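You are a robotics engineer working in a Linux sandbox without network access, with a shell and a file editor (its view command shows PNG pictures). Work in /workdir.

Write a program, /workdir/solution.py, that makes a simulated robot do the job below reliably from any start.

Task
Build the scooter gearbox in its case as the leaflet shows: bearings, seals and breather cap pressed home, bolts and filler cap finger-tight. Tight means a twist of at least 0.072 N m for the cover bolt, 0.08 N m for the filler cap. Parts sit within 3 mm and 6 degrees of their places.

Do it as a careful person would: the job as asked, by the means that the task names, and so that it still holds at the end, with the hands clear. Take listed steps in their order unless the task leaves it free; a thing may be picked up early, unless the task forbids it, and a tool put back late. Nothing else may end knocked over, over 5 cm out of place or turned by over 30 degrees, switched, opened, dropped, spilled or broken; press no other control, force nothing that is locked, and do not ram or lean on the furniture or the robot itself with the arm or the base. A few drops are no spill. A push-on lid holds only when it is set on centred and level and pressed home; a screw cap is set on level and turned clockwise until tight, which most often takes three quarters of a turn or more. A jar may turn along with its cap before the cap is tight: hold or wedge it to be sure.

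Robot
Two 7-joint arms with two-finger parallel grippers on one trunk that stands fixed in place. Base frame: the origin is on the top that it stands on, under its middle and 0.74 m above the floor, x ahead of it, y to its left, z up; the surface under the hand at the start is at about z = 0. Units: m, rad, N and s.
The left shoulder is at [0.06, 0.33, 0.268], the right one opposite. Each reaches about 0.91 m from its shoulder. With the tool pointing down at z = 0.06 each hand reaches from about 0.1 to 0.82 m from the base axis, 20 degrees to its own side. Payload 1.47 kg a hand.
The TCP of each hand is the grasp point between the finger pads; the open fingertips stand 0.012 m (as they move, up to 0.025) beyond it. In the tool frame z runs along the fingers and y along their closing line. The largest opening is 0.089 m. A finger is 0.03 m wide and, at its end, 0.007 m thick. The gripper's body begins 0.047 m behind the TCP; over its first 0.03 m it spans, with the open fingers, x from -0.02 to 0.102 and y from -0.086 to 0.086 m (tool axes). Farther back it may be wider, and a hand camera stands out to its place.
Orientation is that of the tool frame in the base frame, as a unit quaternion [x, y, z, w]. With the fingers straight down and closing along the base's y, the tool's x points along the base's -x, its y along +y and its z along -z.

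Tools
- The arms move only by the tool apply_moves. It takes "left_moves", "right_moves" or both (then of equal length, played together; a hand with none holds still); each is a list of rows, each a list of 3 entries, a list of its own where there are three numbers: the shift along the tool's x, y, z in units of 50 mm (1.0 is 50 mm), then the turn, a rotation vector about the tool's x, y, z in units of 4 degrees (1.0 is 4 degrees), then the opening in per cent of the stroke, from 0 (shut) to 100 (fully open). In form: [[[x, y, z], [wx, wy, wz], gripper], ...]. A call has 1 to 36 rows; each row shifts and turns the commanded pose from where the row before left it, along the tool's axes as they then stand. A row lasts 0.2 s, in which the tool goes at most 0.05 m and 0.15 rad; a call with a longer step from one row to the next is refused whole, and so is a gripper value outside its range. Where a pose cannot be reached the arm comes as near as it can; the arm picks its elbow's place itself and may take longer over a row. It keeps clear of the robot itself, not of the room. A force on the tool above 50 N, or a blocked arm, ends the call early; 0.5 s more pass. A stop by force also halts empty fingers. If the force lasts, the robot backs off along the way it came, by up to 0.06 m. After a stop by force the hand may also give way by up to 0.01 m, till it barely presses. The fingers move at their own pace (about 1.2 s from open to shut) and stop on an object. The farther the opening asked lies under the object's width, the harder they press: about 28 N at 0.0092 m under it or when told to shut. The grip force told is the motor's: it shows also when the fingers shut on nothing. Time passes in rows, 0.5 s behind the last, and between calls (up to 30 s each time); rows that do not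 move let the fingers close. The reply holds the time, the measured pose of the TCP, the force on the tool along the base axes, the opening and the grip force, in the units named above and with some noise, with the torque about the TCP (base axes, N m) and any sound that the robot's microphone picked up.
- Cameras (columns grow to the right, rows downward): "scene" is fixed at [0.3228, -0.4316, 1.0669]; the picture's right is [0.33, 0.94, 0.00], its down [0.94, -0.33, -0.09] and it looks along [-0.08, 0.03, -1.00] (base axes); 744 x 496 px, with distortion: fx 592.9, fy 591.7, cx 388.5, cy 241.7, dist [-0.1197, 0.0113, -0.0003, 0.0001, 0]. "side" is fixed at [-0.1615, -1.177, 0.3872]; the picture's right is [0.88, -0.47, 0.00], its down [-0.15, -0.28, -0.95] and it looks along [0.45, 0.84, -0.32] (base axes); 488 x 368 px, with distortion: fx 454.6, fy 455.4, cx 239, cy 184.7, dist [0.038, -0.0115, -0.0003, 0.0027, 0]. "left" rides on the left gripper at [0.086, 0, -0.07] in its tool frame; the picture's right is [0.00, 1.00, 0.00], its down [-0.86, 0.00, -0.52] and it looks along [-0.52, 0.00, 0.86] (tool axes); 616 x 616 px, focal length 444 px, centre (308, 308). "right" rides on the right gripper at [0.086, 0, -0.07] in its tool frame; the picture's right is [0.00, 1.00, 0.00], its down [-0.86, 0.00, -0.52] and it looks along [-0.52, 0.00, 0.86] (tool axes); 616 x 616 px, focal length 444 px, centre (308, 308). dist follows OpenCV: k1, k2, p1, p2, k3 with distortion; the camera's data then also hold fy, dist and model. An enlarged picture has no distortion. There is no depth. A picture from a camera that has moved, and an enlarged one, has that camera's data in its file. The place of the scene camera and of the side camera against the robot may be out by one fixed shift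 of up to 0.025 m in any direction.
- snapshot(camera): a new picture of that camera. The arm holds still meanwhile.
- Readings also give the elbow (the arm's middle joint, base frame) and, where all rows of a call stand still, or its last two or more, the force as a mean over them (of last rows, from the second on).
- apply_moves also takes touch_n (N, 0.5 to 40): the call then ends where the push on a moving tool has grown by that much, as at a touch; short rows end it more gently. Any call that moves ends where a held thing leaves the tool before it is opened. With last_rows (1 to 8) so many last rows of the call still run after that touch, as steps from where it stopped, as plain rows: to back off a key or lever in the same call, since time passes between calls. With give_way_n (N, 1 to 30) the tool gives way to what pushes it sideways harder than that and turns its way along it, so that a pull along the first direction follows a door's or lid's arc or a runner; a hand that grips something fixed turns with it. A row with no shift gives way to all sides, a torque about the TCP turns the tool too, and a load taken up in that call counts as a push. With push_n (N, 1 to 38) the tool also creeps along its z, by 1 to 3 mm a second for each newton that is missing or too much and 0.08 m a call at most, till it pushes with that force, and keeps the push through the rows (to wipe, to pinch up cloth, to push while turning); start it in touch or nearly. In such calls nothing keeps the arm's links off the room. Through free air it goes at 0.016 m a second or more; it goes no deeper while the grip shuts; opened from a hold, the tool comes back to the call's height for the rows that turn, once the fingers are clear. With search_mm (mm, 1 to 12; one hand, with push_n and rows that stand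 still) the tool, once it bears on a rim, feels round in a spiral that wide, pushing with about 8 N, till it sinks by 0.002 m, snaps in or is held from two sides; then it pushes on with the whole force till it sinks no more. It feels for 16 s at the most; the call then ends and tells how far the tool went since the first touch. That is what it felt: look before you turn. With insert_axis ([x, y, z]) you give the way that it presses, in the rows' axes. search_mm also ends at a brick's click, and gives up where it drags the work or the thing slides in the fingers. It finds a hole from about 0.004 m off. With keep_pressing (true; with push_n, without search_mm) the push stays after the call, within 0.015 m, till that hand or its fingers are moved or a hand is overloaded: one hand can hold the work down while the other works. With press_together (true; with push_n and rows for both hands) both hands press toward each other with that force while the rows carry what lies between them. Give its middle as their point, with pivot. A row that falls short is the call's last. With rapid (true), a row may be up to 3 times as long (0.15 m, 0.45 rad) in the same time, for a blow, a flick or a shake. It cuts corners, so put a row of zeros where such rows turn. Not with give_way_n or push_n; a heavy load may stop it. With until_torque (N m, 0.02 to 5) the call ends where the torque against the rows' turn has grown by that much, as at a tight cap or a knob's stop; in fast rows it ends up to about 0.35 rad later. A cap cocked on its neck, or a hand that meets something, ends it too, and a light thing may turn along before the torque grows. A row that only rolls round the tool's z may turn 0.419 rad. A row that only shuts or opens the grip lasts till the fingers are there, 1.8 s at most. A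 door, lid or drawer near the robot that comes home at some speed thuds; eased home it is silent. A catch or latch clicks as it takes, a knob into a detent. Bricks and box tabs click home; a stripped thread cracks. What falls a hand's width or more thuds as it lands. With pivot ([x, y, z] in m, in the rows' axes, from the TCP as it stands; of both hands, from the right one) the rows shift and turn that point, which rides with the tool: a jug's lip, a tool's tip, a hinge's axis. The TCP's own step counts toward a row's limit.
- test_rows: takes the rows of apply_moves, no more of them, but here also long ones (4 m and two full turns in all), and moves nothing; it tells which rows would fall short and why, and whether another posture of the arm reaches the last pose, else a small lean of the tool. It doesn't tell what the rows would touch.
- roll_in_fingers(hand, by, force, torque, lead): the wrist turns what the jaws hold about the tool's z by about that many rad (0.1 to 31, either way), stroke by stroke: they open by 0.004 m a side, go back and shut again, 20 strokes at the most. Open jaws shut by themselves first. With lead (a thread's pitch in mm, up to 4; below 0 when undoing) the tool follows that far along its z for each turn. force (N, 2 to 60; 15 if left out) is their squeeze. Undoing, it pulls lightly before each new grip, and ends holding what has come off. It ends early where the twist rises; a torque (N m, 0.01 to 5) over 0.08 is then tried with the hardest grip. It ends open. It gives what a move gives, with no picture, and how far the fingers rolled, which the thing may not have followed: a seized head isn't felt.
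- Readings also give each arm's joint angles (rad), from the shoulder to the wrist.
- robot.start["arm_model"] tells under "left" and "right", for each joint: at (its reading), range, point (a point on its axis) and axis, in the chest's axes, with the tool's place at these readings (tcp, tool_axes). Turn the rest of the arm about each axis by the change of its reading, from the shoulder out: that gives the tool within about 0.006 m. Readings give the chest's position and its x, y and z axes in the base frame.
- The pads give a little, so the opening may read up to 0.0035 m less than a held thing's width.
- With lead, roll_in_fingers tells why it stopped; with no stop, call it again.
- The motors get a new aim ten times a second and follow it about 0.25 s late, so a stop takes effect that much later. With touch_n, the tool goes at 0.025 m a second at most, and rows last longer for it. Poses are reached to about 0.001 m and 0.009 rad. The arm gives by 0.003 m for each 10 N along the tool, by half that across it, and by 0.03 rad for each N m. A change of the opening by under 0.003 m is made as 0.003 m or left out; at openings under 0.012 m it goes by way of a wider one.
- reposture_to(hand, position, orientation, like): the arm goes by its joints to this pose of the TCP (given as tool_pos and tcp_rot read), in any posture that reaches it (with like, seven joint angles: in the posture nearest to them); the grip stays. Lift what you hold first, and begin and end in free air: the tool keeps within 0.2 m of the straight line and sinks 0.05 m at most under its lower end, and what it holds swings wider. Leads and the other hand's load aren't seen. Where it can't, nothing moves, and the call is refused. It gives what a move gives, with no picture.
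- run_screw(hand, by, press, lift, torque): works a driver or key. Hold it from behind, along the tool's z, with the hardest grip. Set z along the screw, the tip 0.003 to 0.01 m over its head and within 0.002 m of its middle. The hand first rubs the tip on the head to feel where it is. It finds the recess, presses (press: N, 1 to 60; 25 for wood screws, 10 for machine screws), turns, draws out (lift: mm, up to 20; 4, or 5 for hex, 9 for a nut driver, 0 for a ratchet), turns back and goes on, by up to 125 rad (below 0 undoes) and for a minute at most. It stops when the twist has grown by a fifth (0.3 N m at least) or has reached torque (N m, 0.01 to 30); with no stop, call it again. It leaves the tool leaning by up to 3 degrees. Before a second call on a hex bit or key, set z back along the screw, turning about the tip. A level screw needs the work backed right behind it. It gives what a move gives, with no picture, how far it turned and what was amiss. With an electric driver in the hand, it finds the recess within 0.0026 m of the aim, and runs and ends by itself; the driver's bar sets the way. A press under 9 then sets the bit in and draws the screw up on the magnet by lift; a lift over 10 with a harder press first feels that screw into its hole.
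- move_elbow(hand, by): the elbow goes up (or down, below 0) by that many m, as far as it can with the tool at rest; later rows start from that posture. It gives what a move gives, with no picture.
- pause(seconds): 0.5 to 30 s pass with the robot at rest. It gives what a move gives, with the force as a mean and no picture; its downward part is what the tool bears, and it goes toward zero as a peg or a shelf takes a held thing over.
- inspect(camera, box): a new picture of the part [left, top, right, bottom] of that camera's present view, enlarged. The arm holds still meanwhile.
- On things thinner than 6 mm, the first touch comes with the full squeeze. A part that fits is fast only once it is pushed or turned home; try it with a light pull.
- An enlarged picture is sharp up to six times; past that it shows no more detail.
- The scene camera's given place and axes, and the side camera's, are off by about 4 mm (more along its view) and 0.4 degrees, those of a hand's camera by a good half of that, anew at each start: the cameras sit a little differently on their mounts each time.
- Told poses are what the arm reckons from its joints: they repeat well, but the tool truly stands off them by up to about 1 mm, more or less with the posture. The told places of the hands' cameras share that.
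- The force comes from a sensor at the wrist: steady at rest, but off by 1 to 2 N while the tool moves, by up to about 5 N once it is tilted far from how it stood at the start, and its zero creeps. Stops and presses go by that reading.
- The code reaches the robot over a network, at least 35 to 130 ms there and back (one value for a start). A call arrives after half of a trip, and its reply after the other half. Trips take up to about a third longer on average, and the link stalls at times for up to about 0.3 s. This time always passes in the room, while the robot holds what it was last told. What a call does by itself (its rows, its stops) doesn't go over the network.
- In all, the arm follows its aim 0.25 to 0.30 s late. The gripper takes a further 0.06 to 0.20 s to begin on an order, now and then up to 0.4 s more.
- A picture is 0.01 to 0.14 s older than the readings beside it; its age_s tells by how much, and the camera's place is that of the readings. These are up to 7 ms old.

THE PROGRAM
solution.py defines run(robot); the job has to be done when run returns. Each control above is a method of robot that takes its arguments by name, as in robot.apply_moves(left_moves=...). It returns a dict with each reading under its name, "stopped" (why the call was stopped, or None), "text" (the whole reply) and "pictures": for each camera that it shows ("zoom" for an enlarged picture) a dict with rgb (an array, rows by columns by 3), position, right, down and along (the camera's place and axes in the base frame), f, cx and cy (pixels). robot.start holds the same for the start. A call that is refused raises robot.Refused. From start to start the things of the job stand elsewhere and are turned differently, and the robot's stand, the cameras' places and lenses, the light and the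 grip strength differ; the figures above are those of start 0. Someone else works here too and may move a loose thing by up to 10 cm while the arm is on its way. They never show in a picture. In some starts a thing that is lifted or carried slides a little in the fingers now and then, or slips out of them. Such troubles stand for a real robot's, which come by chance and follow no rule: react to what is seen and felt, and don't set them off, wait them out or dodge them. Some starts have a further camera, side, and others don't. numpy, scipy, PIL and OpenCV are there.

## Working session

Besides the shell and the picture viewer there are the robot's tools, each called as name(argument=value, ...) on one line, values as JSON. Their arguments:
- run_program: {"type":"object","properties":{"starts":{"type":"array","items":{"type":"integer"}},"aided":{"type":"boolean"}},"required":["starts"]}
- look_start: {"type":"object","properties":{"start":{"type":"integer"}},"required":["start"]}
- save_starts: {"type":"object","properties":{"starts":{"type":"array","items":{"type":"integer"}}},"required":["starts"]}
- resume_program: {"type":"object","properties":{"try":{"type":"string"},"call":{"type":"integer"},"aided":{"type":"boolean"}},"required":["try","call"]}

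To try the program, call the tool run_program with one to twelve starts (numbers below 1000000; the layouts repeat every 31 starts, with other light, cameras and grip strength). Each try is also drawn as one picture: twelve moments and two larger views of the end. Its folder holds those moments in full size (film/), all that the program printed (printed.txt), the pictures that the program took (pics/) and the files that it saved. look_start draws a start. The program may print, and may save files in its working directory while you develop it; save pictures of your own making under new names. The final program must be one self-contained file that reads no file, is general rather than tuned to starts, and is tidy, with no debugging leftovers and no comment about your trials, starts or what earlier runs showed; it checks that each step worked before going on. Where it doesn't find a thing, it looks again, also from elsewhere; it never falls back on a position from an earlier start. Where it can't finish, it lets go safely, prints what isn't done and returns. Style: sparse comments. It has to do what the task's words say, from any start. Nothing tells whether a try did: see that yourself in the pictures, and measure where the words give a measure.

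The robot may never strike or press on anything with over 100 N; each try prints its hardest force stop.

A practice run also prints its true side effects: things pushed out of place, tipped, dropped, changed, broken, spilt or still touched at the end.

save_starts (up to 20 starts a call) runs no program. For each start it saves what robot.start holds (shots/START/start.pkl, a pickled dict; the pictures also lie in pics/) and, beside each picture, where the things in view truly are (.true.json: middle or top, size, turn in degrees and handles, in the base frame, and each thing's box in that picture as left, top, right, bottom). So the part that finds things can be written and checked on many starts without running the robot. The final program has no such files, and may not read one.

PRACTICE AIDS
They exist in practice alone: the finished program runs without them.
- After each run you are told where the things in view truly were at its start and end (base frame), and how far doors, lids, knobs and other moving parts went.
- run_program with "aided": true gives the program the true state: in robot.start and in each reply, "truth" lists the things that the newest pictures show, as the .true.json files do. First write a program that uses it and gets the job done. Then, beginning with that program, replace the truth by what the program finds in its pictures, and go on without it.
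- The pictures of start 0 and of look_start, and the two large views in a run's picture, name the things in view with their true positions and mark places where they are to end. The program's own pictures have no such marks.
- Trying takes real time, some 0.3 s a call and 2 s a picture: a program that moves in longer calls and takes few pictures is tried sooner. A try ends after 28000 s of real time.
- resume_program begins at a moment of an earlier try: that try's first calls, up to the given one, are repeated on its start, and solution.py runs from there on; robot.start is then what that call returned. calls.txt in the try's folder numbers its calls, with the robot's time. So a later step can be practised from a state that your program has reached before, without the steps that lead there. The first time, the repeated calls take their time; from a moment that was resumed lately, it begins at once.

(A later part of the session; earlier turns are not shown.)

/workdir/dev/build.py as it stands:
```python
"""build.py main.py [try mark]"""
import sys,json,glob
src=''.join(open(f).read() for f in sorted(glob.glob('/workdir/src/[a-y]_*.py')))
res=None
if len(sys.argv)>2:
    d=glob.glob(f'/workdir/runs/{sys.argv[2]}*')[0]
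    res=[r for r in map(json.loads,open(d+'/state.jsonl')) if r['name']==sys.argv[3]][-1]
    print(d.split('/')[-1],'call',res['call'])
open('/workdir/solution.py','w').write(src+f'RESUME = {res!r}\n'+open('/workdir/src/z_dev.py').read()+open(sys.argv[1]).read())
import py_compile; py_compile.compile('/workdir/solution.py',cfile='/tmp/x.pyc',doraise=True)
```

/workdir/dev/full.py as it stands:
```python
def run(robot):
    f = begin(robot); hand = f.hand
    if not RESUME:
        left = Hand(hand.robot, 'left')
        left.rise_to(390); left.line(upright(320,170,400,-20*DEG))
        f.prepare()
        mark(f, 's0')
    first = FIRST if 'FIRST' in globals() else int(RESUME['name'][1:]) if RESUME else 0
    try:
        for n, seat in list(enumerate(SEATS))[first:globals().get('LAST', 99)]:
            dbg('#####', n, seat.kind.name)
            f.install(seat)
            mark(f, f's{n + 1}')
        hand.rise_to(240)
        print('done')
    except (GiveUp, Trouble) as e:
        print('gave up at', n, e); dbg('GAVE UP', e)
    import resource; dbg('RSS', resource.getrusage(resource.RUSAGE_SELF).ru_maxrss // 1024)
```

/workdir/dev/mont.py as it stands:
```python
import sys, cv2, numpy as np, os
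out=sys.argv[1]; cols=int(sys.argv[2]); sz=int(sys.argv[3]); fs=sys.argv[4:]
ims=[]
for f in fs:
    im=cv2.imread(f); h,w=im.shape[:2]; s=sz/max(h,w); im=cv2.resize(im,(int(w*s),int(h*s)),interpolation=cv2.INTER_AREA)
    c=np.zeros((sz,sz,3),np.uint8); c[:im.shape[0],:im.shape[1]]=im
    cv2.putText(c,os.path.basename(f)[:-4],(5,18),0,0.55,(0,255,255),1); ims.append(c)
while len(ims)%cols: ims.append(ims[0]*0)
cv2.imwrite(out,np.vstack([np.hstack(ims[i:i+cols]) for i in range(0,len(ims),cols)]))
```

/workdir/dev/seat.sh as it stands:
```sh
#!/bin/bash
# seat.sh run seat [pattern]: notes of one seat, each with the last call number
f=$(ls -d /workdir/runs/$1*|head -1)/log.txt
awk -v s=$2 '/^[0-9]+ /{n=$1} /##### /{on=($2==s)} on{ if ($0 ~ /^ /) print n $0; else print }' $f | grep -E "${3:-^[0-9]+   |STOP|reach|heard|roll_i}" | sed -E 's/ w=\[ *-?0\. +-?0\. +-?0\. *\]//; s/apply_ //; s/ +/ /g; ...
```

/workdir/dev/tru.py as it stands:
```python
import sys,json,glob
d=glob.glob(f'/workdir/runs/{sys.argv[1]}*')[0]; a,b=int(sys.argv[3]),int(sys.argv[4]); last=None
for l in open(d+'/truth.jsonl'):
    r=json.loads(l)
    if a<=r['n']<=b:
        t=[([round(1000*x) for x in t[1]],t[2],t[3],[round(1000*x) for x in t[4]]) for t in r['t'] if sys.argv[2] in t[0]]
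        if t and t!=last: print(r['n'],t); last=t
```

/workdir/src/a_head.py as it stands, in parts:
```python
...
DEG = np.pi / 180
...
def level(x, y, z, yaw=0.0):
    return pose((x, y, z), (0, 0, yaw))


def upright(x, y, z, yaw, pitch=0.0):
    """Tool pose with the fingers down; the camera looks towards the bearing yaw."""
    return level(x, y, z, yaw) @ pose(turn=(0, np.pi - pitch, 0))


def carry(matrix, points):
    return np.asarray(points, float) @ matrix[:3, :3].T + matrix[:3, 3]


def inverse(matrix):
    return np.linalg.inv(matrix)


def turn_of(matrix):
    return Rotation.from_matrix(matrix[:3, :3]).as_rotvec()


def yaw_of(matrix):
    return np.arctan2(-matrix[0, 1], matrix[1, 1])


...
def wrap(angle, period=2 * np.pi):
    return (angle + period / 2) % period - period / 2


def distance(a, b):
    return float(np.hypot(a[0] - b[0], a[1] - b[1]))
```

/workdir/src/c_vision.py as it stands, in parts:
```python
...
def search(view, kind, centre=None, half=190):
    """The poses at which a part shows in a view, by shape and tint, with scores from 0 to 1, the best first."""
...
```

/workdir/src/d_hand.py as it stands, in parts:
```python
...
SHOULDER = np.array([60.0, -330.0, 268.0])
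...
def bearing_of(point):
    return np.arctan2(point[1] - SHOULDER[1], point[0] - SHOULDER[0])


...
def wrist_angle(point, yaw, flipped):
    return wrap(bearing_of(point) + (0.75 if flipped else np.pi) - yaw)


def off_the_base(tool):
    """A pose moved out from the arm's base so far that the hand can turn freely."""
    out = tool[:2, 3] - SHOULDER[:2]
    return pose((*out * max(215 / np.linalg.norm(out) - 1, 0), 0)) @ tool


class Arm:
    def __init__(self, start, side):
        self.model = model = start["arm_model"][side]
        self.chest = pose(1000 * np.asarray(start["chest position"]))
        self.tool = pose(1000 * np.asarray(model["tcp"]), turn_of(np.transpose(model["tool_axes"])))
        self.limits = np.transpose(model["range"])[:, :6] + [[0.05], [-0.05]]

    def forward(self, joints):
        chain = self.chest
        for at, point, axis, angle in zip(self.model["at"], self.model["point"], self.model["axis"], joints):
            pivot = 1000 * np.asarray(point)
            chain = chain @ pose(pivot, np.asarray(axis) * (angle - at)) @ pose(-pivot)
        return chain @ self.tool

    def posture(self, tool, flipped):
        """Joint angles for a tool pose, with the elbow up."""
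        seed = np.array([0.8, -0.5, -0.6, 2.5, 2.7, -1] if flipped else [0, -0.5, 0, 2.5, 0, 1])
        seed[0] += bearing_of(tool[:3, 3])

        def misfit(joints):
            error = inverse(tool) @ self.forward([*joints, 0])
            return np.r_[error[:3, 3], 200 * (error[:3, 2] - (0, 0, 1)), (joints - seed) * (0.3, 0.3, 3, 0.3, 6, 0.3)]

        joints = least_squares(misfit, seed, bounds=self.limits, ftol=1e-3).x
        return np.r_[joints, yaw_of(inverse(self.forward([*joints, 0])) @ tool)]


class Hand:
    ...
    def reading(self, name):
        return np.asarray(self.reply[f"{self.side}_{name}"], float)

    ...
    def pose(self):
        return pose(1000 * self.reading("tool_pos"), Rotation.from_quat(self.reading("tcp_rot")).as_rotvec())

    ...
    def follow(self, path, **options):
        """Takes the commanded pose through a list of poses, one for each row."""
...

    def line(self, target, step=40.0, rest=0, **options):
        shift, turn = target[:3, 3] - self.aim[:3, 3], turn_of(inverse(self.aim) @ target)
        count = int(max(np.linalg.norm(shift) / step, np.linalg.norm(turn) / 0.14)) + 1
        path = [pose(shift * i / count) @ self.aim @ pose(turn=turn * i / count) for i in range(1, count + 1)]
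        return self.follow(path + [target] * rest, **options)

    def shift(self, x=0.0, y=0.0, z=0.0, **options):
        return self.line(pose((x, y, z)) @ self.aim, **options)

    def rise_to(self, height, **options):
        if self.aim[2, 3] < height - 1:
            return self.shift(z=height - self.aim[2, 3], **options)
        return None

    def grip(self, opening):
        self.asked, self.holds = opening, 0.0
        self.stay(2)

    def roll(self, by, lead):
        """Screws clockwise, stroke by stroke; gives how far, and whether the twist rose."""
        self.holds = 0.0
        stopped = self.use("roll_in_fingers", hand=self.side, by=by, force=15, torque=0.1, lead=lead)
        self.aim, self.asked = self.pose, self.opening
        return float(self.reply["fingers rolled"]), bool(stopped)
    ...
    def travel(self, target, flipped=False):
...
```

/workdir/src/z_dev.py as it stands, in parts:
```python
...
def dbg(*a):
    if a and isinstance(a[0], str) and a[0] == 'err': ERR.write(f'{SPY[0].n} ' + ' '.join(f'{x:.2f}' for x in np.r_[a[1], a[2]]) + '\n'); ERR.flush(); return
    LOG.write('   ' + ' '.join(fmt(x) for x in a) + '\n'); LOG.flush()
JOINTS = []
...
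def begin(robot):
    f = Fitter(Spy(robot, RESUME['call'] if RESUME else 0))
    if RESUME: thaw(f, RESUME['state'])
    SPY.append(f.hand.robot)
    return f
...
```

```bash
cd /workdir && python - <<'EOF'
import re,glob
import numpy as np
for f in sorted(glob.glob('runs/03[12]_*/log.txt')):
    L=open(f).read().split('\n'); name=None; out=[]; t=0; t0=None; carry=0; ncar=0
    for i,l in enumerate(L):
        m=re.search(r' t=(\d+)',l)
        if m: t=int(m.group(1))
        if '#####' in l: name=' '.join(l.split()[1:])
        if l.startswith('   ref'): t0=t; ncar+=1
        if t0 and (l.startswith('   lined') or 'TROUBLE' in l):
            if 'slipped' in l: out.append(f'SLIP {name} after {t-t0}s')
            carry+=t-t0; t0=None
        if l.startswith('   hold'):
            v=[float(x) for x in re.findall(r'-?\d+\.\d*',l)]
            if abs(v[6])>0.6 and 'gasket' not in name or np.hypot(v[7],v[8])>2: out.append(f'{name}: d={v[3:6]} tilt={v[7:9]} {v[9]}')
    if ncar: print(f.split('/')[1],'carries',ncar,'time',carry); print('\n'.join('    '+o for o in out[:9]))
EOF
```

```text
031_start313 carries 21 time 449

031_start314 carries 22 time 485
    4 input shaft: d=[-0.06, -0.03, 2.98] tilt=[1.03, -0.12] 0.98
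    SLIP 6 final gear after 4s
    8 dowel: d=[0.02, 0.01, 1.48] tilt=[0.12, -0.17] 1.0
    10 gasket: d=[0.38, -0.02, -3.78] tilt=[-3.29, 0.63] 0.53
    10 gasket: d=[0.04, -0.03, -0.18] tilt=[-3.38, 0.65] 0.52
    10 gasket: d=[0.02, -0.02, -0.35] tilt=[-3.59, 0.65] 0.51
    10 gasket: d=[-0.11, 0.04, 0.29] tilt=[-3.35, 0.75] 0.51
    10 gasket: d=[0.12, -0.03, 0.2] tilt=[-3.31, 0.96] 0.51
    10 gasket: d=[0.04, 0.04, -0.19] tilt=[-2.99, 0.64] 0.51
031_start337 carries 21 time 484
    1 medium bearing: d=[-0.1, -0.01, 1.21] tilt=[0.39, 0.1] 0.98
    5 countershaft: d=[0.44, -0.37, 2.72] tilt=[1.19, -0.74] 0.35
    5 countershaft: d=[0.22, -0.29, 3.17] tilt=[2.37, -3.29] 0.77
031_start339 carries 11 time 263
    5 countershaft: d=[0.89, 0.86, 0.52] tilt=[-0.54, 0.58] 0.39
    5 countershaft: d=[-1.06, -1.06, 2.45] tilt=[-0.17, -1.73] 0.61
    10 gasket: d=[0.46, 0.09, 11.59] tilt=[9.42, -0.56] 0.19
    10 gasket: d=[2.9, -0.16, -2.01] tilt=[-8.72, -0.34] 0.21
032_start404 carries 6 time 76
    1 medium bearing: d=[-0.28, 0.02, -0.06] tilt=[-3.46, 0.57] 1.0
    SLIP 5 countershaft after 11s
032_start405 carries 20 time 266

032_start408 carries 20 time 366

032_start409 carries 1 time 15
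    SLIP 0 small bearing after 15s
032_start412 carries 20 time 296
    5 countershaft: d=[0.1, -0.01, 3.38] tilt=[0.12, -0.2] 0.63
    11 cover: d=[1.19, -0.28, 6.26] tilt=[-0.38, 1.49] 0.72
    13 bolt: d=[0.09, 0.05, -0.16] tilt=[-0.17, 3.93] 0.65
    15 bolt: d=[-0.21, 0.01, 0.18] tilt=[0.46, -2.2] 0.68
032_start413 carries 7 time 120
    SLIP 1 medium bearing after 14s
    SLIP 5 countershaft after 9s
032_start415 carries 17 time 246
    0 small bearing: d=[0.31, -0.04, -0.07] tilt=[4.53, -0.93] 0.82
    0 small bearing: d=[0.38, -0.01, -0.43] tilt=[0.88, -2.01] 0.88
    10 gasket: d=[0.02, -0.02, -0.15] tilt=[-1.87, 0.71] 0.56
    11 cover: d=[-0.19, 0.17, 3.4] tilt=[0.11, -0.96] 0.79
    SLIP 16 output seal after 4s
032_start417 carries 20 time 293

032_start423 carries 20 time 366

032_start424 carries 20 time 287
    14 bolt: d=[0.19, 0.11, -0.2] tilt=[-0.42, 1.99] 0.72
032_start429 carries 21 time 293
    13 bolt: d=[-0.44, 0.25, 0.34] tilt=[1.22, -5.28] 0.67
    13 bolt: d=[0.33, -0.23, -0.24] tilt=[1.97, -6.0] 0.61
    13 bolt: d=[0.28, -0.03, -0.3] tilt=[2.05, -6.04] 0.68
    13 bolt: d=[0.31, 0.02, -0.35] tilt=[2.04, -5.27] 0.64
    13 bolt: d=[0.15, 0.01, -0.15] tilt=[1.73, -6.13] 0.63
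    13 bolt: d=[0.49, 0.05, -0.57] tilt=[2.34, -5.02] 0.63
    13 bolt: d=[0.55, 0.12, -0.65] tilt=[1.67, -4.29] 0.64
    13 bolt: d=[0.62, -0.12, -0.59] tilt=[2.27, -3.91] 0.69
    13 bolt: d=[-0.17, -0.0, 0.29] tilt=[4.19, -1.56] 0.72
032_start433 carries 1 time 6
    SLIP 0 small bearing after 6s
```

```bash
cd /workdir && python dev/tru.py 032_start413 "medium" 100 200; python dev/tru.py 032_start413 "countershaft" 330 520 | head -3; python dev/tru.py 032_start433 "small" 60 200;  python dev/tru.py 032_start409 "small" 70 200; python dev/tru.py 032_start404 "countershaft" 285 400; dev/seat.sh 032_start413 4 '^[0-9]+   |STOP' | tail -8; dev/seat.sh 032_start415 16 '^[0-9]+   |STOP' | head -9;  dev/seat.sh 032_start409 0 '^[0-9]+   |STOP' | head -9; R=runs/032_start; f() { ls $R$1/fit_*.jpg | tail -1; }; python dev/mont.py /tmp/a.jpg 4 450 $(f 413) $(f 415) $(f 409) $(ls ${R}404/pics/*zoom.png | tail -6 | head -1)
```

```text
103 [([93, -587, 6], -112.0, 0, [0, 11])]
119 [([351, -637, 6], 38.0, 0, [0, 11])]
153 [([352, -637, 6], 38.0, 0, [0, 11])]
170 [([240, -423, 85], 48.0, 0, [80, 91])]
173 [([239, -423, 34], 48.0, 0, [28, 39])]
193 [([240, -423, 22], 48.0, 0, [16, 27])]
330 [([432, -404, 32], -90.0, 0, [6, 58])]
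344 [([369, -457, 26], -58.0, 0, [0, 52])]
60 [([110, -508, 5], -70.0, 0, [0, 10])]
64 [([110, -507, 5], -70.0, 0, [0, 10])]
286 [([290, -422, 155], 170.0, 0, [128, 181])]
294 [([293, -425, 49], 157.0, 9, [16, 81])]
303 locate [-0.28 -0.27 0.01] 0.03 0.58
304 lined [-1.03 -0.28 -0.45]
306 lined [0.18 0.23 -0.05]
314 fed 0.25 [-0.4 0.2 3.4]
318 sight input shaft [0.33 1.44 2.32] [0.09 -0.2 ] 0.79
318 TROUBLE the input shaft does not sit in its place
321 revisit [0.08 -0.31 -0.2 ] [0.31 -0.24] 0.86
322 sight input shaft [0.16 0.03 0.39] [0.12 -0.53] 0.93
966 ##### 16 output seal
970 look output seal [0.91 0.4 -0.05] -0.05 0.93
973 grip 32.00 [-0.04 -0.06 0.26] [0.4 -0.3 -0.7]
974 ref [0.03 -0.03 19.75] [0.21 -0.01 19.75] [0.27 -0.01 19.68] [-0.1 -0.09] 0.97 0.98
976 r5 d=[0. 0. -186.6] g=0.0 -> t=1872 p=[402.2 -751.3 239.3] yaw=129.9 tilt=[0. 0.1] F=[0.3 -0.2 -1.1] T=[0.04 0.03 0.01] o=0.0/16 STOP row 5: the held thing left the tool; the commanded pose is now
976 TROUBLE the part slipped out of the fingers
1007 missing []
1011 look output seal [0.87 -0.04 -0.05] -0.05 0.93
1013 r7 d=[0. 0. 17.] g=44.0 touch_n=5 -> t=1917 p=[424.5 -741.9 39.4] yaw=130.1 tilt=[0.1 -0. ] F=[0.3 -0.2 -0.4] T=[0.04 -0.01 0.01] o=43.9/0 STOP row 5: touch
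51 ##### 0 small bearing
58 look small bearing [0.16 -0.2 -0.13] -0.13 0.91
61 grip 31.60 [-0.16 -0.53 0.22] [0.2 0.7 0.4]
62 ref [-0.08 0.53 19.23] [-1.06 -0.01 19.23] [-0.21 0.01 18.34] [-0.23 0.34] 0.92 0.98
72 repost -> t=132 p=[411.2 -388.6 352.5] yaw=107.5 tilt=[35.5 15.9] F=[1.1 0.1 0.8] T=[-0.08 0.22 0.03] o=0.0/22 STOP stopped: the held thing left the tool; the commanded pose is now the measured one
72 TROUBLE the part slipped out of the fingers
103 missing []
107 look small bearing [0.58 -0.39 -0.01] -0.01 0.90
109 r7 d=[0. 0. 17.5] g=43.6 touch_n=5 -> t=205 p=[384.3 -376.2 41. ] yaw=170.0 tilt=[0.3 -0. ] F=[0.1 0.4 0.5] T=[-0.05 0.03 0.01] o=44.0/0 STOP row 5: touch
```

View /tmp/a.jpg

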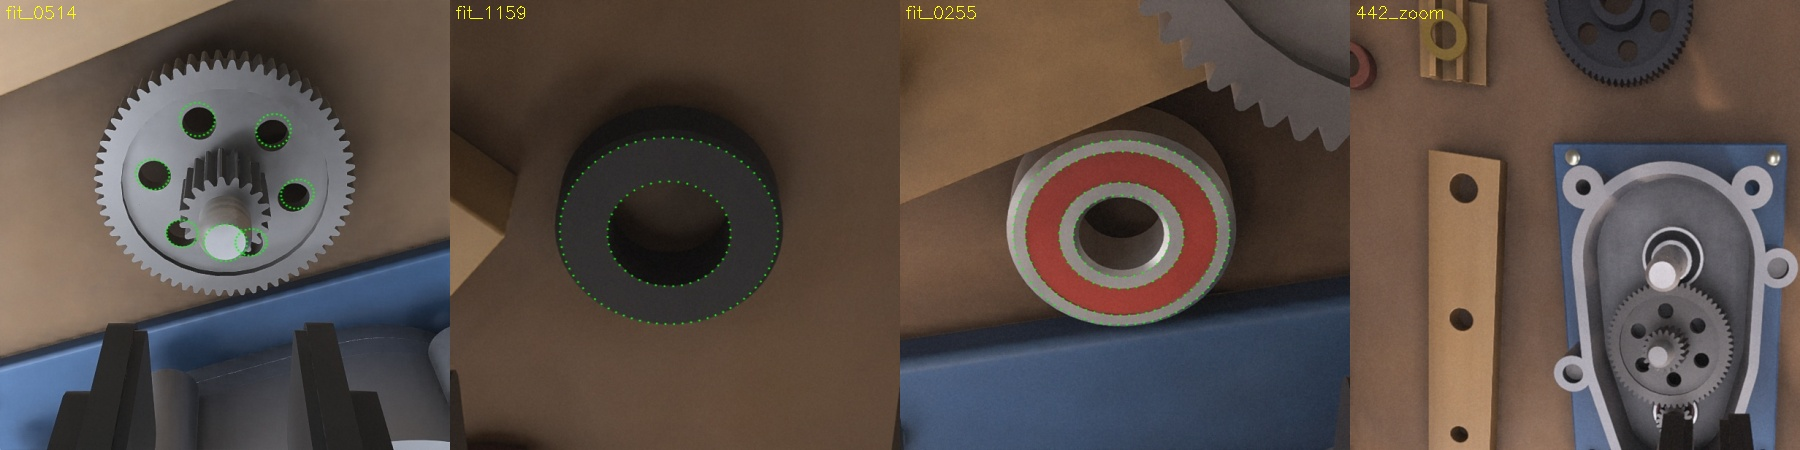

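```bash
cd /workdir && python - <<'EOF'
p='/workdir/src/d_hand.py'; s=open(p).read()
s=s.replace('''    def line(self, target, step=40.0, rest=0, **options):
        shift, turn = target[:3, 3] - self.aim[:3, 3], turn_of(inverse(self.aim) @ target)
        count = int(max(np.linalg.norm(shift) / step, np.linalg.norm(turn) / 0.14)) + 1
        path = [pose(shift * i / count) @ self.aim @ pose(turn=turn * i / count) for i in range(1, count + 1)]
        return self.follow(path + [target] * rest, **options)
''','''    def line(self, target, step=40.0, rest=0, **options):
        return self.follow(between(self.aim, target, step) + [target] * rest, **options)

    def sweep(self, target, height):
        """Goes up to a height, round the arm's base and down to a pose, keeping the arm's posture."""
        start, end = (pose((0, 0, max(height - tool[2, 3], 0))) @ tool for tool in (self.aim, target))
        first, last = off_the_base(start), off_the_base(end)
        swing = wrap(bearing_of(last[:3, 3]) - bearing_of(first[:3, 3]))
        wrist = self.reading("joint angles")[6]
        turn = swing + wrist - wrap(wrist + swing - yaw_of(last) + yaw_of(first))
        lean = turn_of(inverse(level(0, 0, 0, turn) @ first) @ last)
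        radii = [distance(tool[:3, 3], SHOULDER) for tool in (first, last)]
        corners = [self.aim, start, first]
        length = np.hypot(max(radii) * swing, radii[1] - radii[0])
        for share in np.linspace(0, 1, int(max(length / 42, abs(turn) / 0.13)) + 2)[1:]:
            corner = level(0, 0, 0, share * turn) @ first @ pose(turn=share * lean)
            radius, z = (np.interp(share, (0, 1), ends) for ends in (radii, (first[2, 3], last[2, 3])))
            corner[:3, 3] = carry(level(*SHOULDER[:2], z, bearing_of(first[:3, 3]) + share * swing), (radius, 0, 0))
            corners.append(corner)
        corners += [end, target]
        path = [tool for a, b in zip(corners, corners[1:]) if not np.allclose(a, b, atol=1e-3) for tool in between(a, b, 45)]
        return self.follow(path + [target])
''')
s=s.replace('''class Arm:''','''def between(start, end, step):
    """Poses along a straight line, one for each row."""
    shift, turn = end[:3, 3] - start[:3, 3], turn_of(inverse(start) @ end)
    count = int(max(np.linalg.norm(shift) / step, np.linalg.norm(turn) / 0.14)) + 1
    return [pose(shift * i / count) @ start @ pose(turn=turn * i / count) for i in range(1, count + 1)]


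class Arm:''')
open(p,'w').write(s)
open('/workdir/dev/m10.py','w').write('''def run(robot):
    f = begin(robot); hand = f.hand; JOINTS.append(1)
    left = Hand(hand.robot, 'left')
    left.rise_to(390); left.line(upright(320,170,400,-20*DEG))
    hand.asked = 30
    for flipped, pairs in ((True, [((65,-482,140,-90),(240,-373,140,-90)), ((432,-319,200,-90),(240,-373,200,-90)), ((432,-404,150,90),(240,-423,150,90)),
            ((440,-680,140,115),(205,-343,140,115)), ((470,-690,140,115),(255,-343,140,115)), ((340,-130,140,86),(191,-428,140,86)), ((150,-210,140,180),(240,-477,140,180)),
            ((310,-771,140,90),(206,-439,140,90)), ((20,-626,140,90),(240,-423,140,90))]),
            (False, [((500,-770,140,140),(335,-518,140,140)), ((200,-730,140,195),(348,-413,140,195))])):
        for a, b in pairs:
            A, B = (upright(*p[:3], p[3]*DEG) for p in (a, b))
            dbg('---', a, b, wrist_angle(a, a[3]*DEG, flipped), wrist_angle(b, b[3]*DEG, flipped))
            if flipped != hand.flipped:
                hand.rise_to(240); hand.travel(pose((0,0,100)) @ A, flipped); hand.line(A)
            else:
                hand.sweep(A, 190)
            dbg('miss', hand.xyz - A[:3,3], turn_of(inverse(A) @ hand.pose) / DEG)
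            hand.sweep(B, 190)
            dbg('miss', hand.xyz - B[:3,3], turn_of(inverse(B) @ hand.pose) / DEG)
''')
EOF
python dev/build.py dev/m10.py
```

```text
(no output)
```

run_program(starts=[0])

```text
start 0: the program ran to its end; ended at 104 s after 37 calls; force stops 0; side effects: none; picture: runs/033_start0/film.png
truly, at the start (base frame, m): input shaft middle [0.417, -0.317, 0.047], turned -87.0 degrees; countershaft middle [0.422, -0.402, 0.032], turned -87.0 degrees; output shaft middle [0.427, -0.487, 0.052], turned -87.0 degrees; final gear middle [0.273, -0.648, 0.011], turned -94.0 degrees; thrust washer middle [0.386, -0.597, 0.015], turned -106.0 degrees; hollow dowel middle [0.116, -0.6, 0.009], turned -68.0 degrees; hollow dowel middle [0.203, -0.604, 0.009], turned -57.0 degrees; case gasket middle [0.375, -0.154, 0.013], turned -97.0 degrees; gearbox cover middle [0.176, -0.138, 0.009], turned -68.0 degrees; small ball bearing middle [0.156, -0.641, 0.005], turned -98.0 degrees; medium ball bearing middle [0.157, -0.718, 0.006], turned -82.0 degrees; large ball bearing middle [0.07, -0.696, 0.006], turned -77.0 degrees; cover bolt middle [0.448, -0.548, 0.018], turned -88.0 degrees; cover bolt middle [0.45, -0.584, 0.018], turned -88.0 degrees; cover bolt middle [0.451, -0.62, 0.018], turned -88.0 degrees; cover bolt middle [0.452, -0.656, 0.018], turned -88.0 degrees
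truly, at the end (base frame, m): input shaft middle [0.417, -0.317, 0.047], turned -87.0 degrees; countershaft middle [0.422, -0.402, 0.032], turned -87.0 degrees; output shaft middle [0.427, -0.487, 0.052], turned -87.0 degrees; final gear middle [0.273, -0.648, 0.011], turned -94.0 degrees; thrust washer middle [0.386, -0.597, 0.015], turned -106.0 degrees; hollow dowel middle [0.116, -0.6, 0.009], turned -68.0 degrees; hollow dowel middle [0.203, -0.604, 0.009], turned -57.0 degrees; case gasket middle [0.375, -0.154, 0.013], turned -97.0 degrees; gearbox cover middle [0.176, -0.138, 0.009], turned -68.0 degrees; small ball bearing middle [0.156, -0.641, 0.005], turned -98.0 degrees; medium ball bearing middle [0.157, -0.718, 0.006], turned -82.0 degrees; large ball bearing middle [0.07, -0.696, 0.006], turned -77.0 degrees; cover bolt middle [0.448, -0.548, 0.018], turned -88.0 degrees; cover bolt middle [0.45, -0.584, 0.018], turned -88.0 degrees; cover bolt middle [0.451, -0.62, 0.018], turned -88.0 degrees; cover bolt middle [0.452, -0.656, 0.018], turned -88.0 degrees
```

```bash
cd /workdir && ls && wc -l src/*.py && cat runs/033_start0/log.txt | head -150
```

```text
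dev
pics
runs
shots
solution.py
src
src_old
start0
   72 src/a_head.py
  155 src/b_parts.py
  279 src/c_vision.py
  246 src/d_hand.py
  141 src/e_bench.py
  437 src/f_job.py
   88 src/z_dev.py
 1418 total
1 apply_ l1 d=[  0.    0.  -23.4] w=[0. 0. 0.] g=88.8 -> t=1 p=[  67.7 -730.8  344.4] yaw=-0.1 tilt=[0.  0.1] F=[0.  0.  0.2] T=[ 0.   -0.01  0.  ] o=88.8/0 q=[-1.51 -0.26 -0.03  1.98 -0.01  1.43  1.6 ]
2 apply_ l6 d=[ 28.3 207.4 -10. ] w=[ 0.  0. 20.] g=88.8 -> t=3 p=[  67.7 -730.8  344.4] yaw=-0.1 tilt=[0.  0.1] F=[ 0.2 -0.1  0.3] T=[0.02 0.03 0.  ] o=88.8/0 q=[-1.51 -0.26 -0.03  1.98 -0.01  1.43  1.6 ]
   --- (65, -482, 140, -90) (240, -373, 140, -90) 0.78 2.09
3 repost -> t=5 p=[ 260.4 -429.6  250.3] yaw=90.3 tilt=[-0.1  0.1] F=[ 0.2 -0.4  0.3] T=[ 0.06  0.02 -0.01] o=88.8/0 q=[-0.47 -0.93  0.    2.69  0.    1.38  1.1 ]
3 reposture_to REFUSED it found no way there; nothing moved
4 repost -> t=7 p=[ 442.5 -396.9  391.7] yaw=111.3 tilt=[43.2 16.9] F=[ 0.  -0.6 -2.1] T=[ 0.15 -0.24  0.05] o=88.8/0 q=[-0.18 -0.84 -0.19  2.6   0.69  0.72  0.47]
5 repost -> t=9 p=[ 481.9 -514.6  452.1] yaw=108.1 tilt=[55.8 -2.4] F=[ 0.4 -0.6 -2.1] T=[ 0.01 -0.3   0.07] o=88.8/0 q=[ 0.11 -0.74 -0.38  2.52  1.36  0.07 -0.15]
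6 repost -> t=10 p=[ 408.7 -562.4  320.5] yaw=80.6 tilt=[ 40.1 -20.6] F=[ 0.5 -0.8 -1.6] T=[-0.01 -0.11  0.03] o=88.8/0 q=[ 0.4  -0.66 -0.57  2.43  2.04 -0.6  -0.79]
7 repost -> t=12 p=[ 260.1 -429.9  249.9] yaw=90.0 tilt=[ 0.2 -0.3] F=[0.4 0.6 0. ] T=[-0.08  0.04 -0.01] o=88.8/0 q=[ 0.7  -0.58 -0.77  2.35  2.73 -1.26 -1.41]
8 repost -> t=15 p=[  66.7 -544.9  239.6] yaw=-90.2 tilt=[-0.2  0. ] F=[ 0.1 -0.1  0. ] T=[ 0.01  0.01 -0.02] o=88.8/0 q=[-0.42 -0.58 -0.74  2.39  2.74 -1.23  0.64]
9 apply_ r2 d=[62.9 -2.1  0. ] w=[0. 0. 0.] g=30.0 -> t=16 p=[  65.8 -490.2  239.8] yaw=-90.1 tilt=[0.1 0.1] F=[ 0.1 -0.2 -0.2] T=[ 0.03  0.01 -0.01] o=30.0/0 q=[-0.52 -0.75 -0.54  2.55  2.77 -1.29  0.74] || right hand out of reach, approached as far as the arm can: row 2 (row 2: the arm would meet the robot's body; short by 0.008 m and 0.0 rad)
10 apply_ r3 d=[ 8.1 -0.9 99.8] w=[ 0.1 -0.1 -0.1] g=30.0 -> t=17 p=[  65.8 -490.3  239.8] yaw=-90.1 tilt=[0.1 0.1] F=[ 0.1 -0.3 -0.1] T=[ 0.05  0.01 -0.01] o=30.0/0 q=[-0.52 -0.75 -0.54  2.55  2.77 -1.29  0.74] || right hand out of reach, approached as far as the arm can: row 1 (row 1: the arm would meet the robot's body; short by 0.033 m and 0.0 rad)
   miss [ 0.8 -8.3 99.8] [-0.08  0.08  0.08]
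11 apply_ r13 d=[117.5 174.1 100. ] w=[ 0.1 -0.1 -0.1] g=30.0 -> t=21 p=[ 238.6 -372.4  139.3] yaw=-90.1 tilt=[0. 0.] F=[-0.3 -0.3  0.2] T=[ 0.05 -0.06 -0.02] o=30.0/0 q=[ 0.03 -0.34 -0.21  2.65  3.05 -0.83  1.47]
   miss [-1.4  0.6 -0.7] [0.   0.   0.08]
   --- (432, -319, 200, -90) (240, -373, 200, -90) 2.35 2.09
12 apply_ r9 d=[ 54. 192. -60.] w=[0. 0. 0.] g=30.0 -> t=23 p=[ 431.4 -318.6  199. ] yaw=-90.2 tilt=[ 0.1 -0.1] F=[-0.4 -0.3  0.1] T=[ 0.03 -0.05 -0.01] o=30.0/0 q=[ 2.22 -0.41 -1.92  1.9   2.71 -1.13  2.04]
   miss [-0.6  0.4 -1. ] [-0.08 -0.08  0.16]
13 apply_ r7 d=[ -54. -192.    0.] w=[0. 0. 0.] g=30.0 -> t=25 p=[ 239.5 -372.3  200. ] yaw=-90.1 tilt=[-0.2  0. ] F=[-0.3  0.2  0.1] T=[-0.03 -0.04 -0.01] o=30.0/0 q=[ 0.94 -0.71 -0.73  2.58  2.66 -1.18  2.12]
   miss [-0.5  0.7  0. ] [ 0.16 -0.    0.08]
   --- (432, -404, 150, 90) (240, -423, 150, 90) -1.02 -1.30
14 apply_ r28 d=[-114.   20.   50.] w=[   0.    0. -180.] g=30.0 -> t=32 p=[ 430.6 -402.9  149.8] yaw=90.0 tilt=[-0.2 -0.1] F=[-0.1 -0.1  0.1] T=[ 0.01 -0.03 -0.01] o=30.0/0 q=[ 1.92 -0.98 -1.54  2.03  2.13 -1.35 -0.81]
   miss [-1.4  1.1 -0.2] [-0.24  0.08 -0.  ]
15 apply_ r9 d=[ 19. 192.   0.] w=[0. 0. 0.] g=30.0 -> t=34 p=[ 238.5 -422.4  149.6] yaw=90.0 tilt=[-0.3 -0.2] F=[ 0.1 -0.1  0. ] T=[ 0.01  0.01 -0.01] o=30.0/0 q=[ 1.14 -1.   -1.02  2.69  2.29 -1.27 -0.83]
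   miss [-1.5  0.6 -0.4] [-0.32  0.16 -0.  ]
   --- (440, -680, 140, 115) (205, -343, 140, 115) -2.00 -1.35
16 apply_ r13 d=[ 281.3 -144.5   10. ] w=[  0.   0. -25.] g=30.0 -> t=37 p=[ 439.3 -678.4  139.9] yaw=115.2 tilt=[-0.  -0.3] F=[-0.1  0.   0.1] T=[ 0.   -0.02 -0.01] o=30.0/0 q=[ 1.84 -1.14 -1.82  1.26  2.06 -1.48 -2.13]
   miss [-0.7  1.6 -0.1] [-0.13  0.22 -0.16]
17 apply_ r18 d=[-404.7   70.6    0. ] w=[0. 0. 0.] g=30.0 -> t=42 p=[ 203.7 -342.1  139.4] yaw=115.2 tilt=[-0.  -0.3] F=[-0.2 -0.1 -0.1] T=[ 0.03 -0.03  0.  ] o=30.0/0 q=[ 1.09 -0.78 -0.7   2.83  2.58 -1.04 -1.16]
   miss [-1.3  0.9 -0.6] [-0.13  0.22 -0.16]
   --- (470, -690, 140, 115) (255, -343, 140, 115) -1.98 -1.32
18 apply_ r19 d=[426.5 -93.5   0. ] w=[0. 0. 0.] g=30.0 -> t=46 p=[ 469.3 -688.9  140.3] yaw=115.2 tilt=[-0.1 -0.2] F=[-0.1 -0.5  0. ] T=[ 0.07 -0.01 -0.01] o=30.0/0 q=[ 2.02 -1.18 -1.92  0.96  2.08 -1.53 -2.25]
   miss [-0.7  1.1  0.3] [-0.19  0.12 -0.16]
19 apply_ r18 d=[-405.4   48.2    0. ] w=[0. 0. 0.] g=30.0 -> t=50 p=[ 253.4 -341.9  139.2] yaw=115.1 tilt=[-0.2 -0.1] F=[ 0.1 -0.1  0.3] T=[ 0.02  0.01 -0.01] o=30.0/0 q=[ 1.18 -0.58 -0.89  2.66  2.59 -0.96 -1.29]
   miss [-1.6  1.1 -0.8] [-0.25  0.03 -0.07]
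   --- (340, -130, 140, 86) (191, -428, 140, 86) -0.13 -1.39
20 apply_ r13 d=[-177.7 -119.8    0. ] w=[ 0.  0. 29.] g=30.0 -> t=54 p=[ 338.3 -128.5  139.1] yaw=86.2 tilt=[-0.2  0. ] F=[-0.2 -0.5  0.1] T=[ 0.07 -0.02 -0.01] o=30.0/0 q=[ 2.71 -0.5  -1.79  2.12  2.55 -0.99 -0.27]
   miss [-1.7  1.5 -0.9] [-0.16  0.01 -0.19]
21 apply_ r18 d=[307.7 127.8   0. ] w=[0. 0. 0.] g=30.0 -> t=58 p=[ 189.7 -427.5  139.8] yaw=86.2 tilt=[-0.1 -0.1] F=[ 0.  -0.2  0.2] T=[ 0.03  0.   -0.01] o=30.0/0 q=[ 0.88 -1.03 -0.9   2.83  2.35 -1.24 -0.88]
   miss [-1.3  0.5 -0.2] [-0.08  0.08 -0.19]
   --- (150, -210, 140, 180) (240, -477, 140, 180) -1.46 -3.08
22 apply_ r22 d=[-299.5 -166.     0. ] w=[  0.   0. -94.] g=30.0 -> t=63 p=[ 148.4 -209.1  139.8] yaw=-180.0 tilt=[-0.2 -0.1] F=[-0.6 -0.1  0.3] T=[ 0.02 -0.09 -0.01] o=30.0/0 q=[ 2.12 -0.77 -0.73  2.81  2.57 -1.03 -1.28]
   miss [-1.6  0.9 -0.2] [-0.11 -0.23 -0.  ]
23 apply_ r16 d=[ 90. 267.   0.] w=[0. 0. 0.] g=30.0 -> t=67 p=[ 238.9 -475.8  139.5] yaw=-180.0 tilt=[-0.2 -0.1] F=[ 0.  -0.1  0.2] T=[ 0.01 -0.01 -0.01] o=30.0/0 q=[ 1.08 -1.1  -1.15  2.64  2.15 -1.35 -2.54]
   miss [-1.1  1.2 -0.5] [-0.11 -0.23 -0.  ]
   --- (310, -771, 140, 90) (206, -439, 140, 90) -1.88 -1.46
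24 apply_ r18 d=[246.7 166.2   0. ] w=[ 0.  0. 90.] g=30.0 -> t=71 p=[ 309.2 -770.4  139.9] yaw=90.1 tilt=[ 0.  -0.2] F=[ 0.1 -0.1  0.4] T=[ 0.02  0.01 -0.01] o=30.0/0 q=[ 1.49 -1.1  -1.83  1.33  2.09 -1.45 -1.98]
   miss [-0.8  0.6 -0.1] [ 0.    0.16 -0.08]
25 apply_ r15 d=[-332.  104.    0.] w=[0. 0. 0.] g=30.0 -> t=75 p=[ 204.5 -437.8  139.9] yaw=90.1 tilt=[-0.1 -0.1] F=[0.  0.  0.2] T=[ 0.    0.   -0.01] o=30.0/0 q=[ 0.65 -0.71 -0.87  2.72  2.52 -1.02 -1.3 ]
   miss [-1.5  1.2 -0.1] [-0.08  0.08 -0.08]
   --- (20, -626, 140, 90) (240, -423, 140, 90) -2.53 -1.30
26 apply_ r14 d=[187. 186.   0.] w=[0. 0. 0.] g=30.0 -> t=78 p=[  19.7 -625.6  140.5] yaw=90.1 tilt=[ 0. -0.] F=[-0.2 -0.1  0.1] T=[ 0.01 -0.03 -0.01] o=30.0/0 q=[ 0.18 -0.96 -1.35  2.38  2.16 -1.27 -2.18]
   miss [-0.3  0.4  0.5] [ 0.   -0.   -0.08]
27 apply_ r15 d=[-203. -220.    0.] w=[0. 0. 0.] g=30.0 -> t=82 p=[ 239.3 -422.3  139.6] yaw=90.1 tilt=[-0.1 -0.1] F=[-0.1 -0.1  0. ] T=[ 0.02 -0.02 -0.02] o=30.0/0 q=[ 0.63 -0.47 -0.84  2.62  2.7  -0.9  -1.43]
   miss [-0.7  0.7 -0.4] [-0.08  0.08 -0.08]
   --- (500, -770, 140, 140) (335, -518, 140, 140) -0.09 0.10
28 apply_ r3 d=[   0.    0. -100.] w=[0. 0. 0.] g=30.0 -> t=83 p=[ 239.4 -422.2  240.1] yaw=90.1 tilt=[ 0.1 -0.1] F=[-0.3  0.  -0.2] T=[ 0.01 -0.05 -0.01] o=30.0/0 q=[ 0.6  -0.62 -0.68  2.43  2.74 -1.24 -1.42]
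29 apply_ r1 d=[  5.7 -11.    0. ] w=[0. 0. 0.] g=30.0 -> t=84 p=[ 250.8 -427.7  239.7] yaw=90.1 tilt=[-0.1 -0.1] F=[-0.3 -0.4 -0.1] T=[ 0.05 -0.05 -0.02] o=30.0/0 q=[ 0.63 -0.57 -0.73  2.39  2.75 -1.23 -1.44]
30 repost -> t=85 p=[ 260.3 -430.1  250. ] yaw=90.1 tilt=[ 0.  -0.2] F=[-0.1 -0.3  0. ] T=[0.04 0.   0.  ] o=30.0/0 q=[ 0.7  -0.57 -0.77  2.34  2.73 -1.26 -1.42]
31 repost -> t=90 p=[ 259.7 -430.1  249.8] yaw=89.9 tilt=[-0.1 -0.2] F=[-0.3 -0.3  0.1] T=[ 0.04 -0.04  0.  ] o=30.0/0 q=[-0.47 -0.93  0.01  2.69  0.    1.38  1.1 ]
32 repost -> t=92 p=[ 500.  -770.6  239.2] yaw=139.9 tilt=[-0.   0.3] F=[ 0.2 -0.7 -0.3] T=[0.09 0.04 0.  ] o=30.0/0 q=[-0.78  0.54 -0.02  1.26  0.01  1.34 -0.09]
33 apply_ r3 d=[  0.   0. 100.] w=[0. 0. 0.] g=30.0 -> t=94 p=[ 500.  -770.6  141. ] yaw=139.9 tilt=[0.  0.1] F=[ 0.1 -0.2  0.7] T=[ 0.01  0.01 -0.02] o=30.0/0 q=[-0.77  0.6  -0.02  1.46  0.02  1.08 -0.1 ]
   miss [ 0.  -0.6  1. ] [ 0.11 -0.04  0.13]
34 apply_ r13 d=[-288.4  -87.     0. ] w=[0. 0. 0.] g=30.0 -> t=97 p=[ 334.8 -517.8  140. ] yaw=139.9 tilt=[-0.1  0.1] F=[-0.2 -0.2  0.1] T=[ 0.03 -0.04  0.  ] o=30.0/0 q=[-0.62 -0.34  0.02  2.65  0.01  0.83  0.09]
   miss [-0.2  0.2  0. ] [ 0.07 -0.15  0.13]
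   --- (200, -730, 140, 195) (348, -413, 140, 195) -1.50 -0.54
35 apply_ r13 d=[-68.9 217.6   0. ] w=[  0.   0. -55.] g=30.0 -> t=100 p=[ 199.5 -729.6  140. ] yaw=-165.1 tilt=[ 0.  -0.1] F=[-0.3 -0.2  0.3] T=[ 0.02 -0.04 -0.01] o=30.0/0 q=[-0.75 -0.04 -0.48  2.35 -0.02  0.82 -1.48]
   miss [-0.5  0.4  0. ] [-0.11 -0.01  0.07]
36 apply_ r16 d=[ 225.  -267.9    0. ] w=[0. 0. 0.] g=30.0 -> t=104 p=[ 348.1 -412.4  140.3] yaw=-165.1 tilt=[ 0.  -0.1] F=[-0.3  0.   0. ] T=[-0.01 -0.05 -0.01] o=30.0/0 q=[-0.39 -0.47  0.12  2.76  0.07  0.86 -0.59]
   miss [0.1 0.6 0.3] [-0.11 -0.01  0.07]
```

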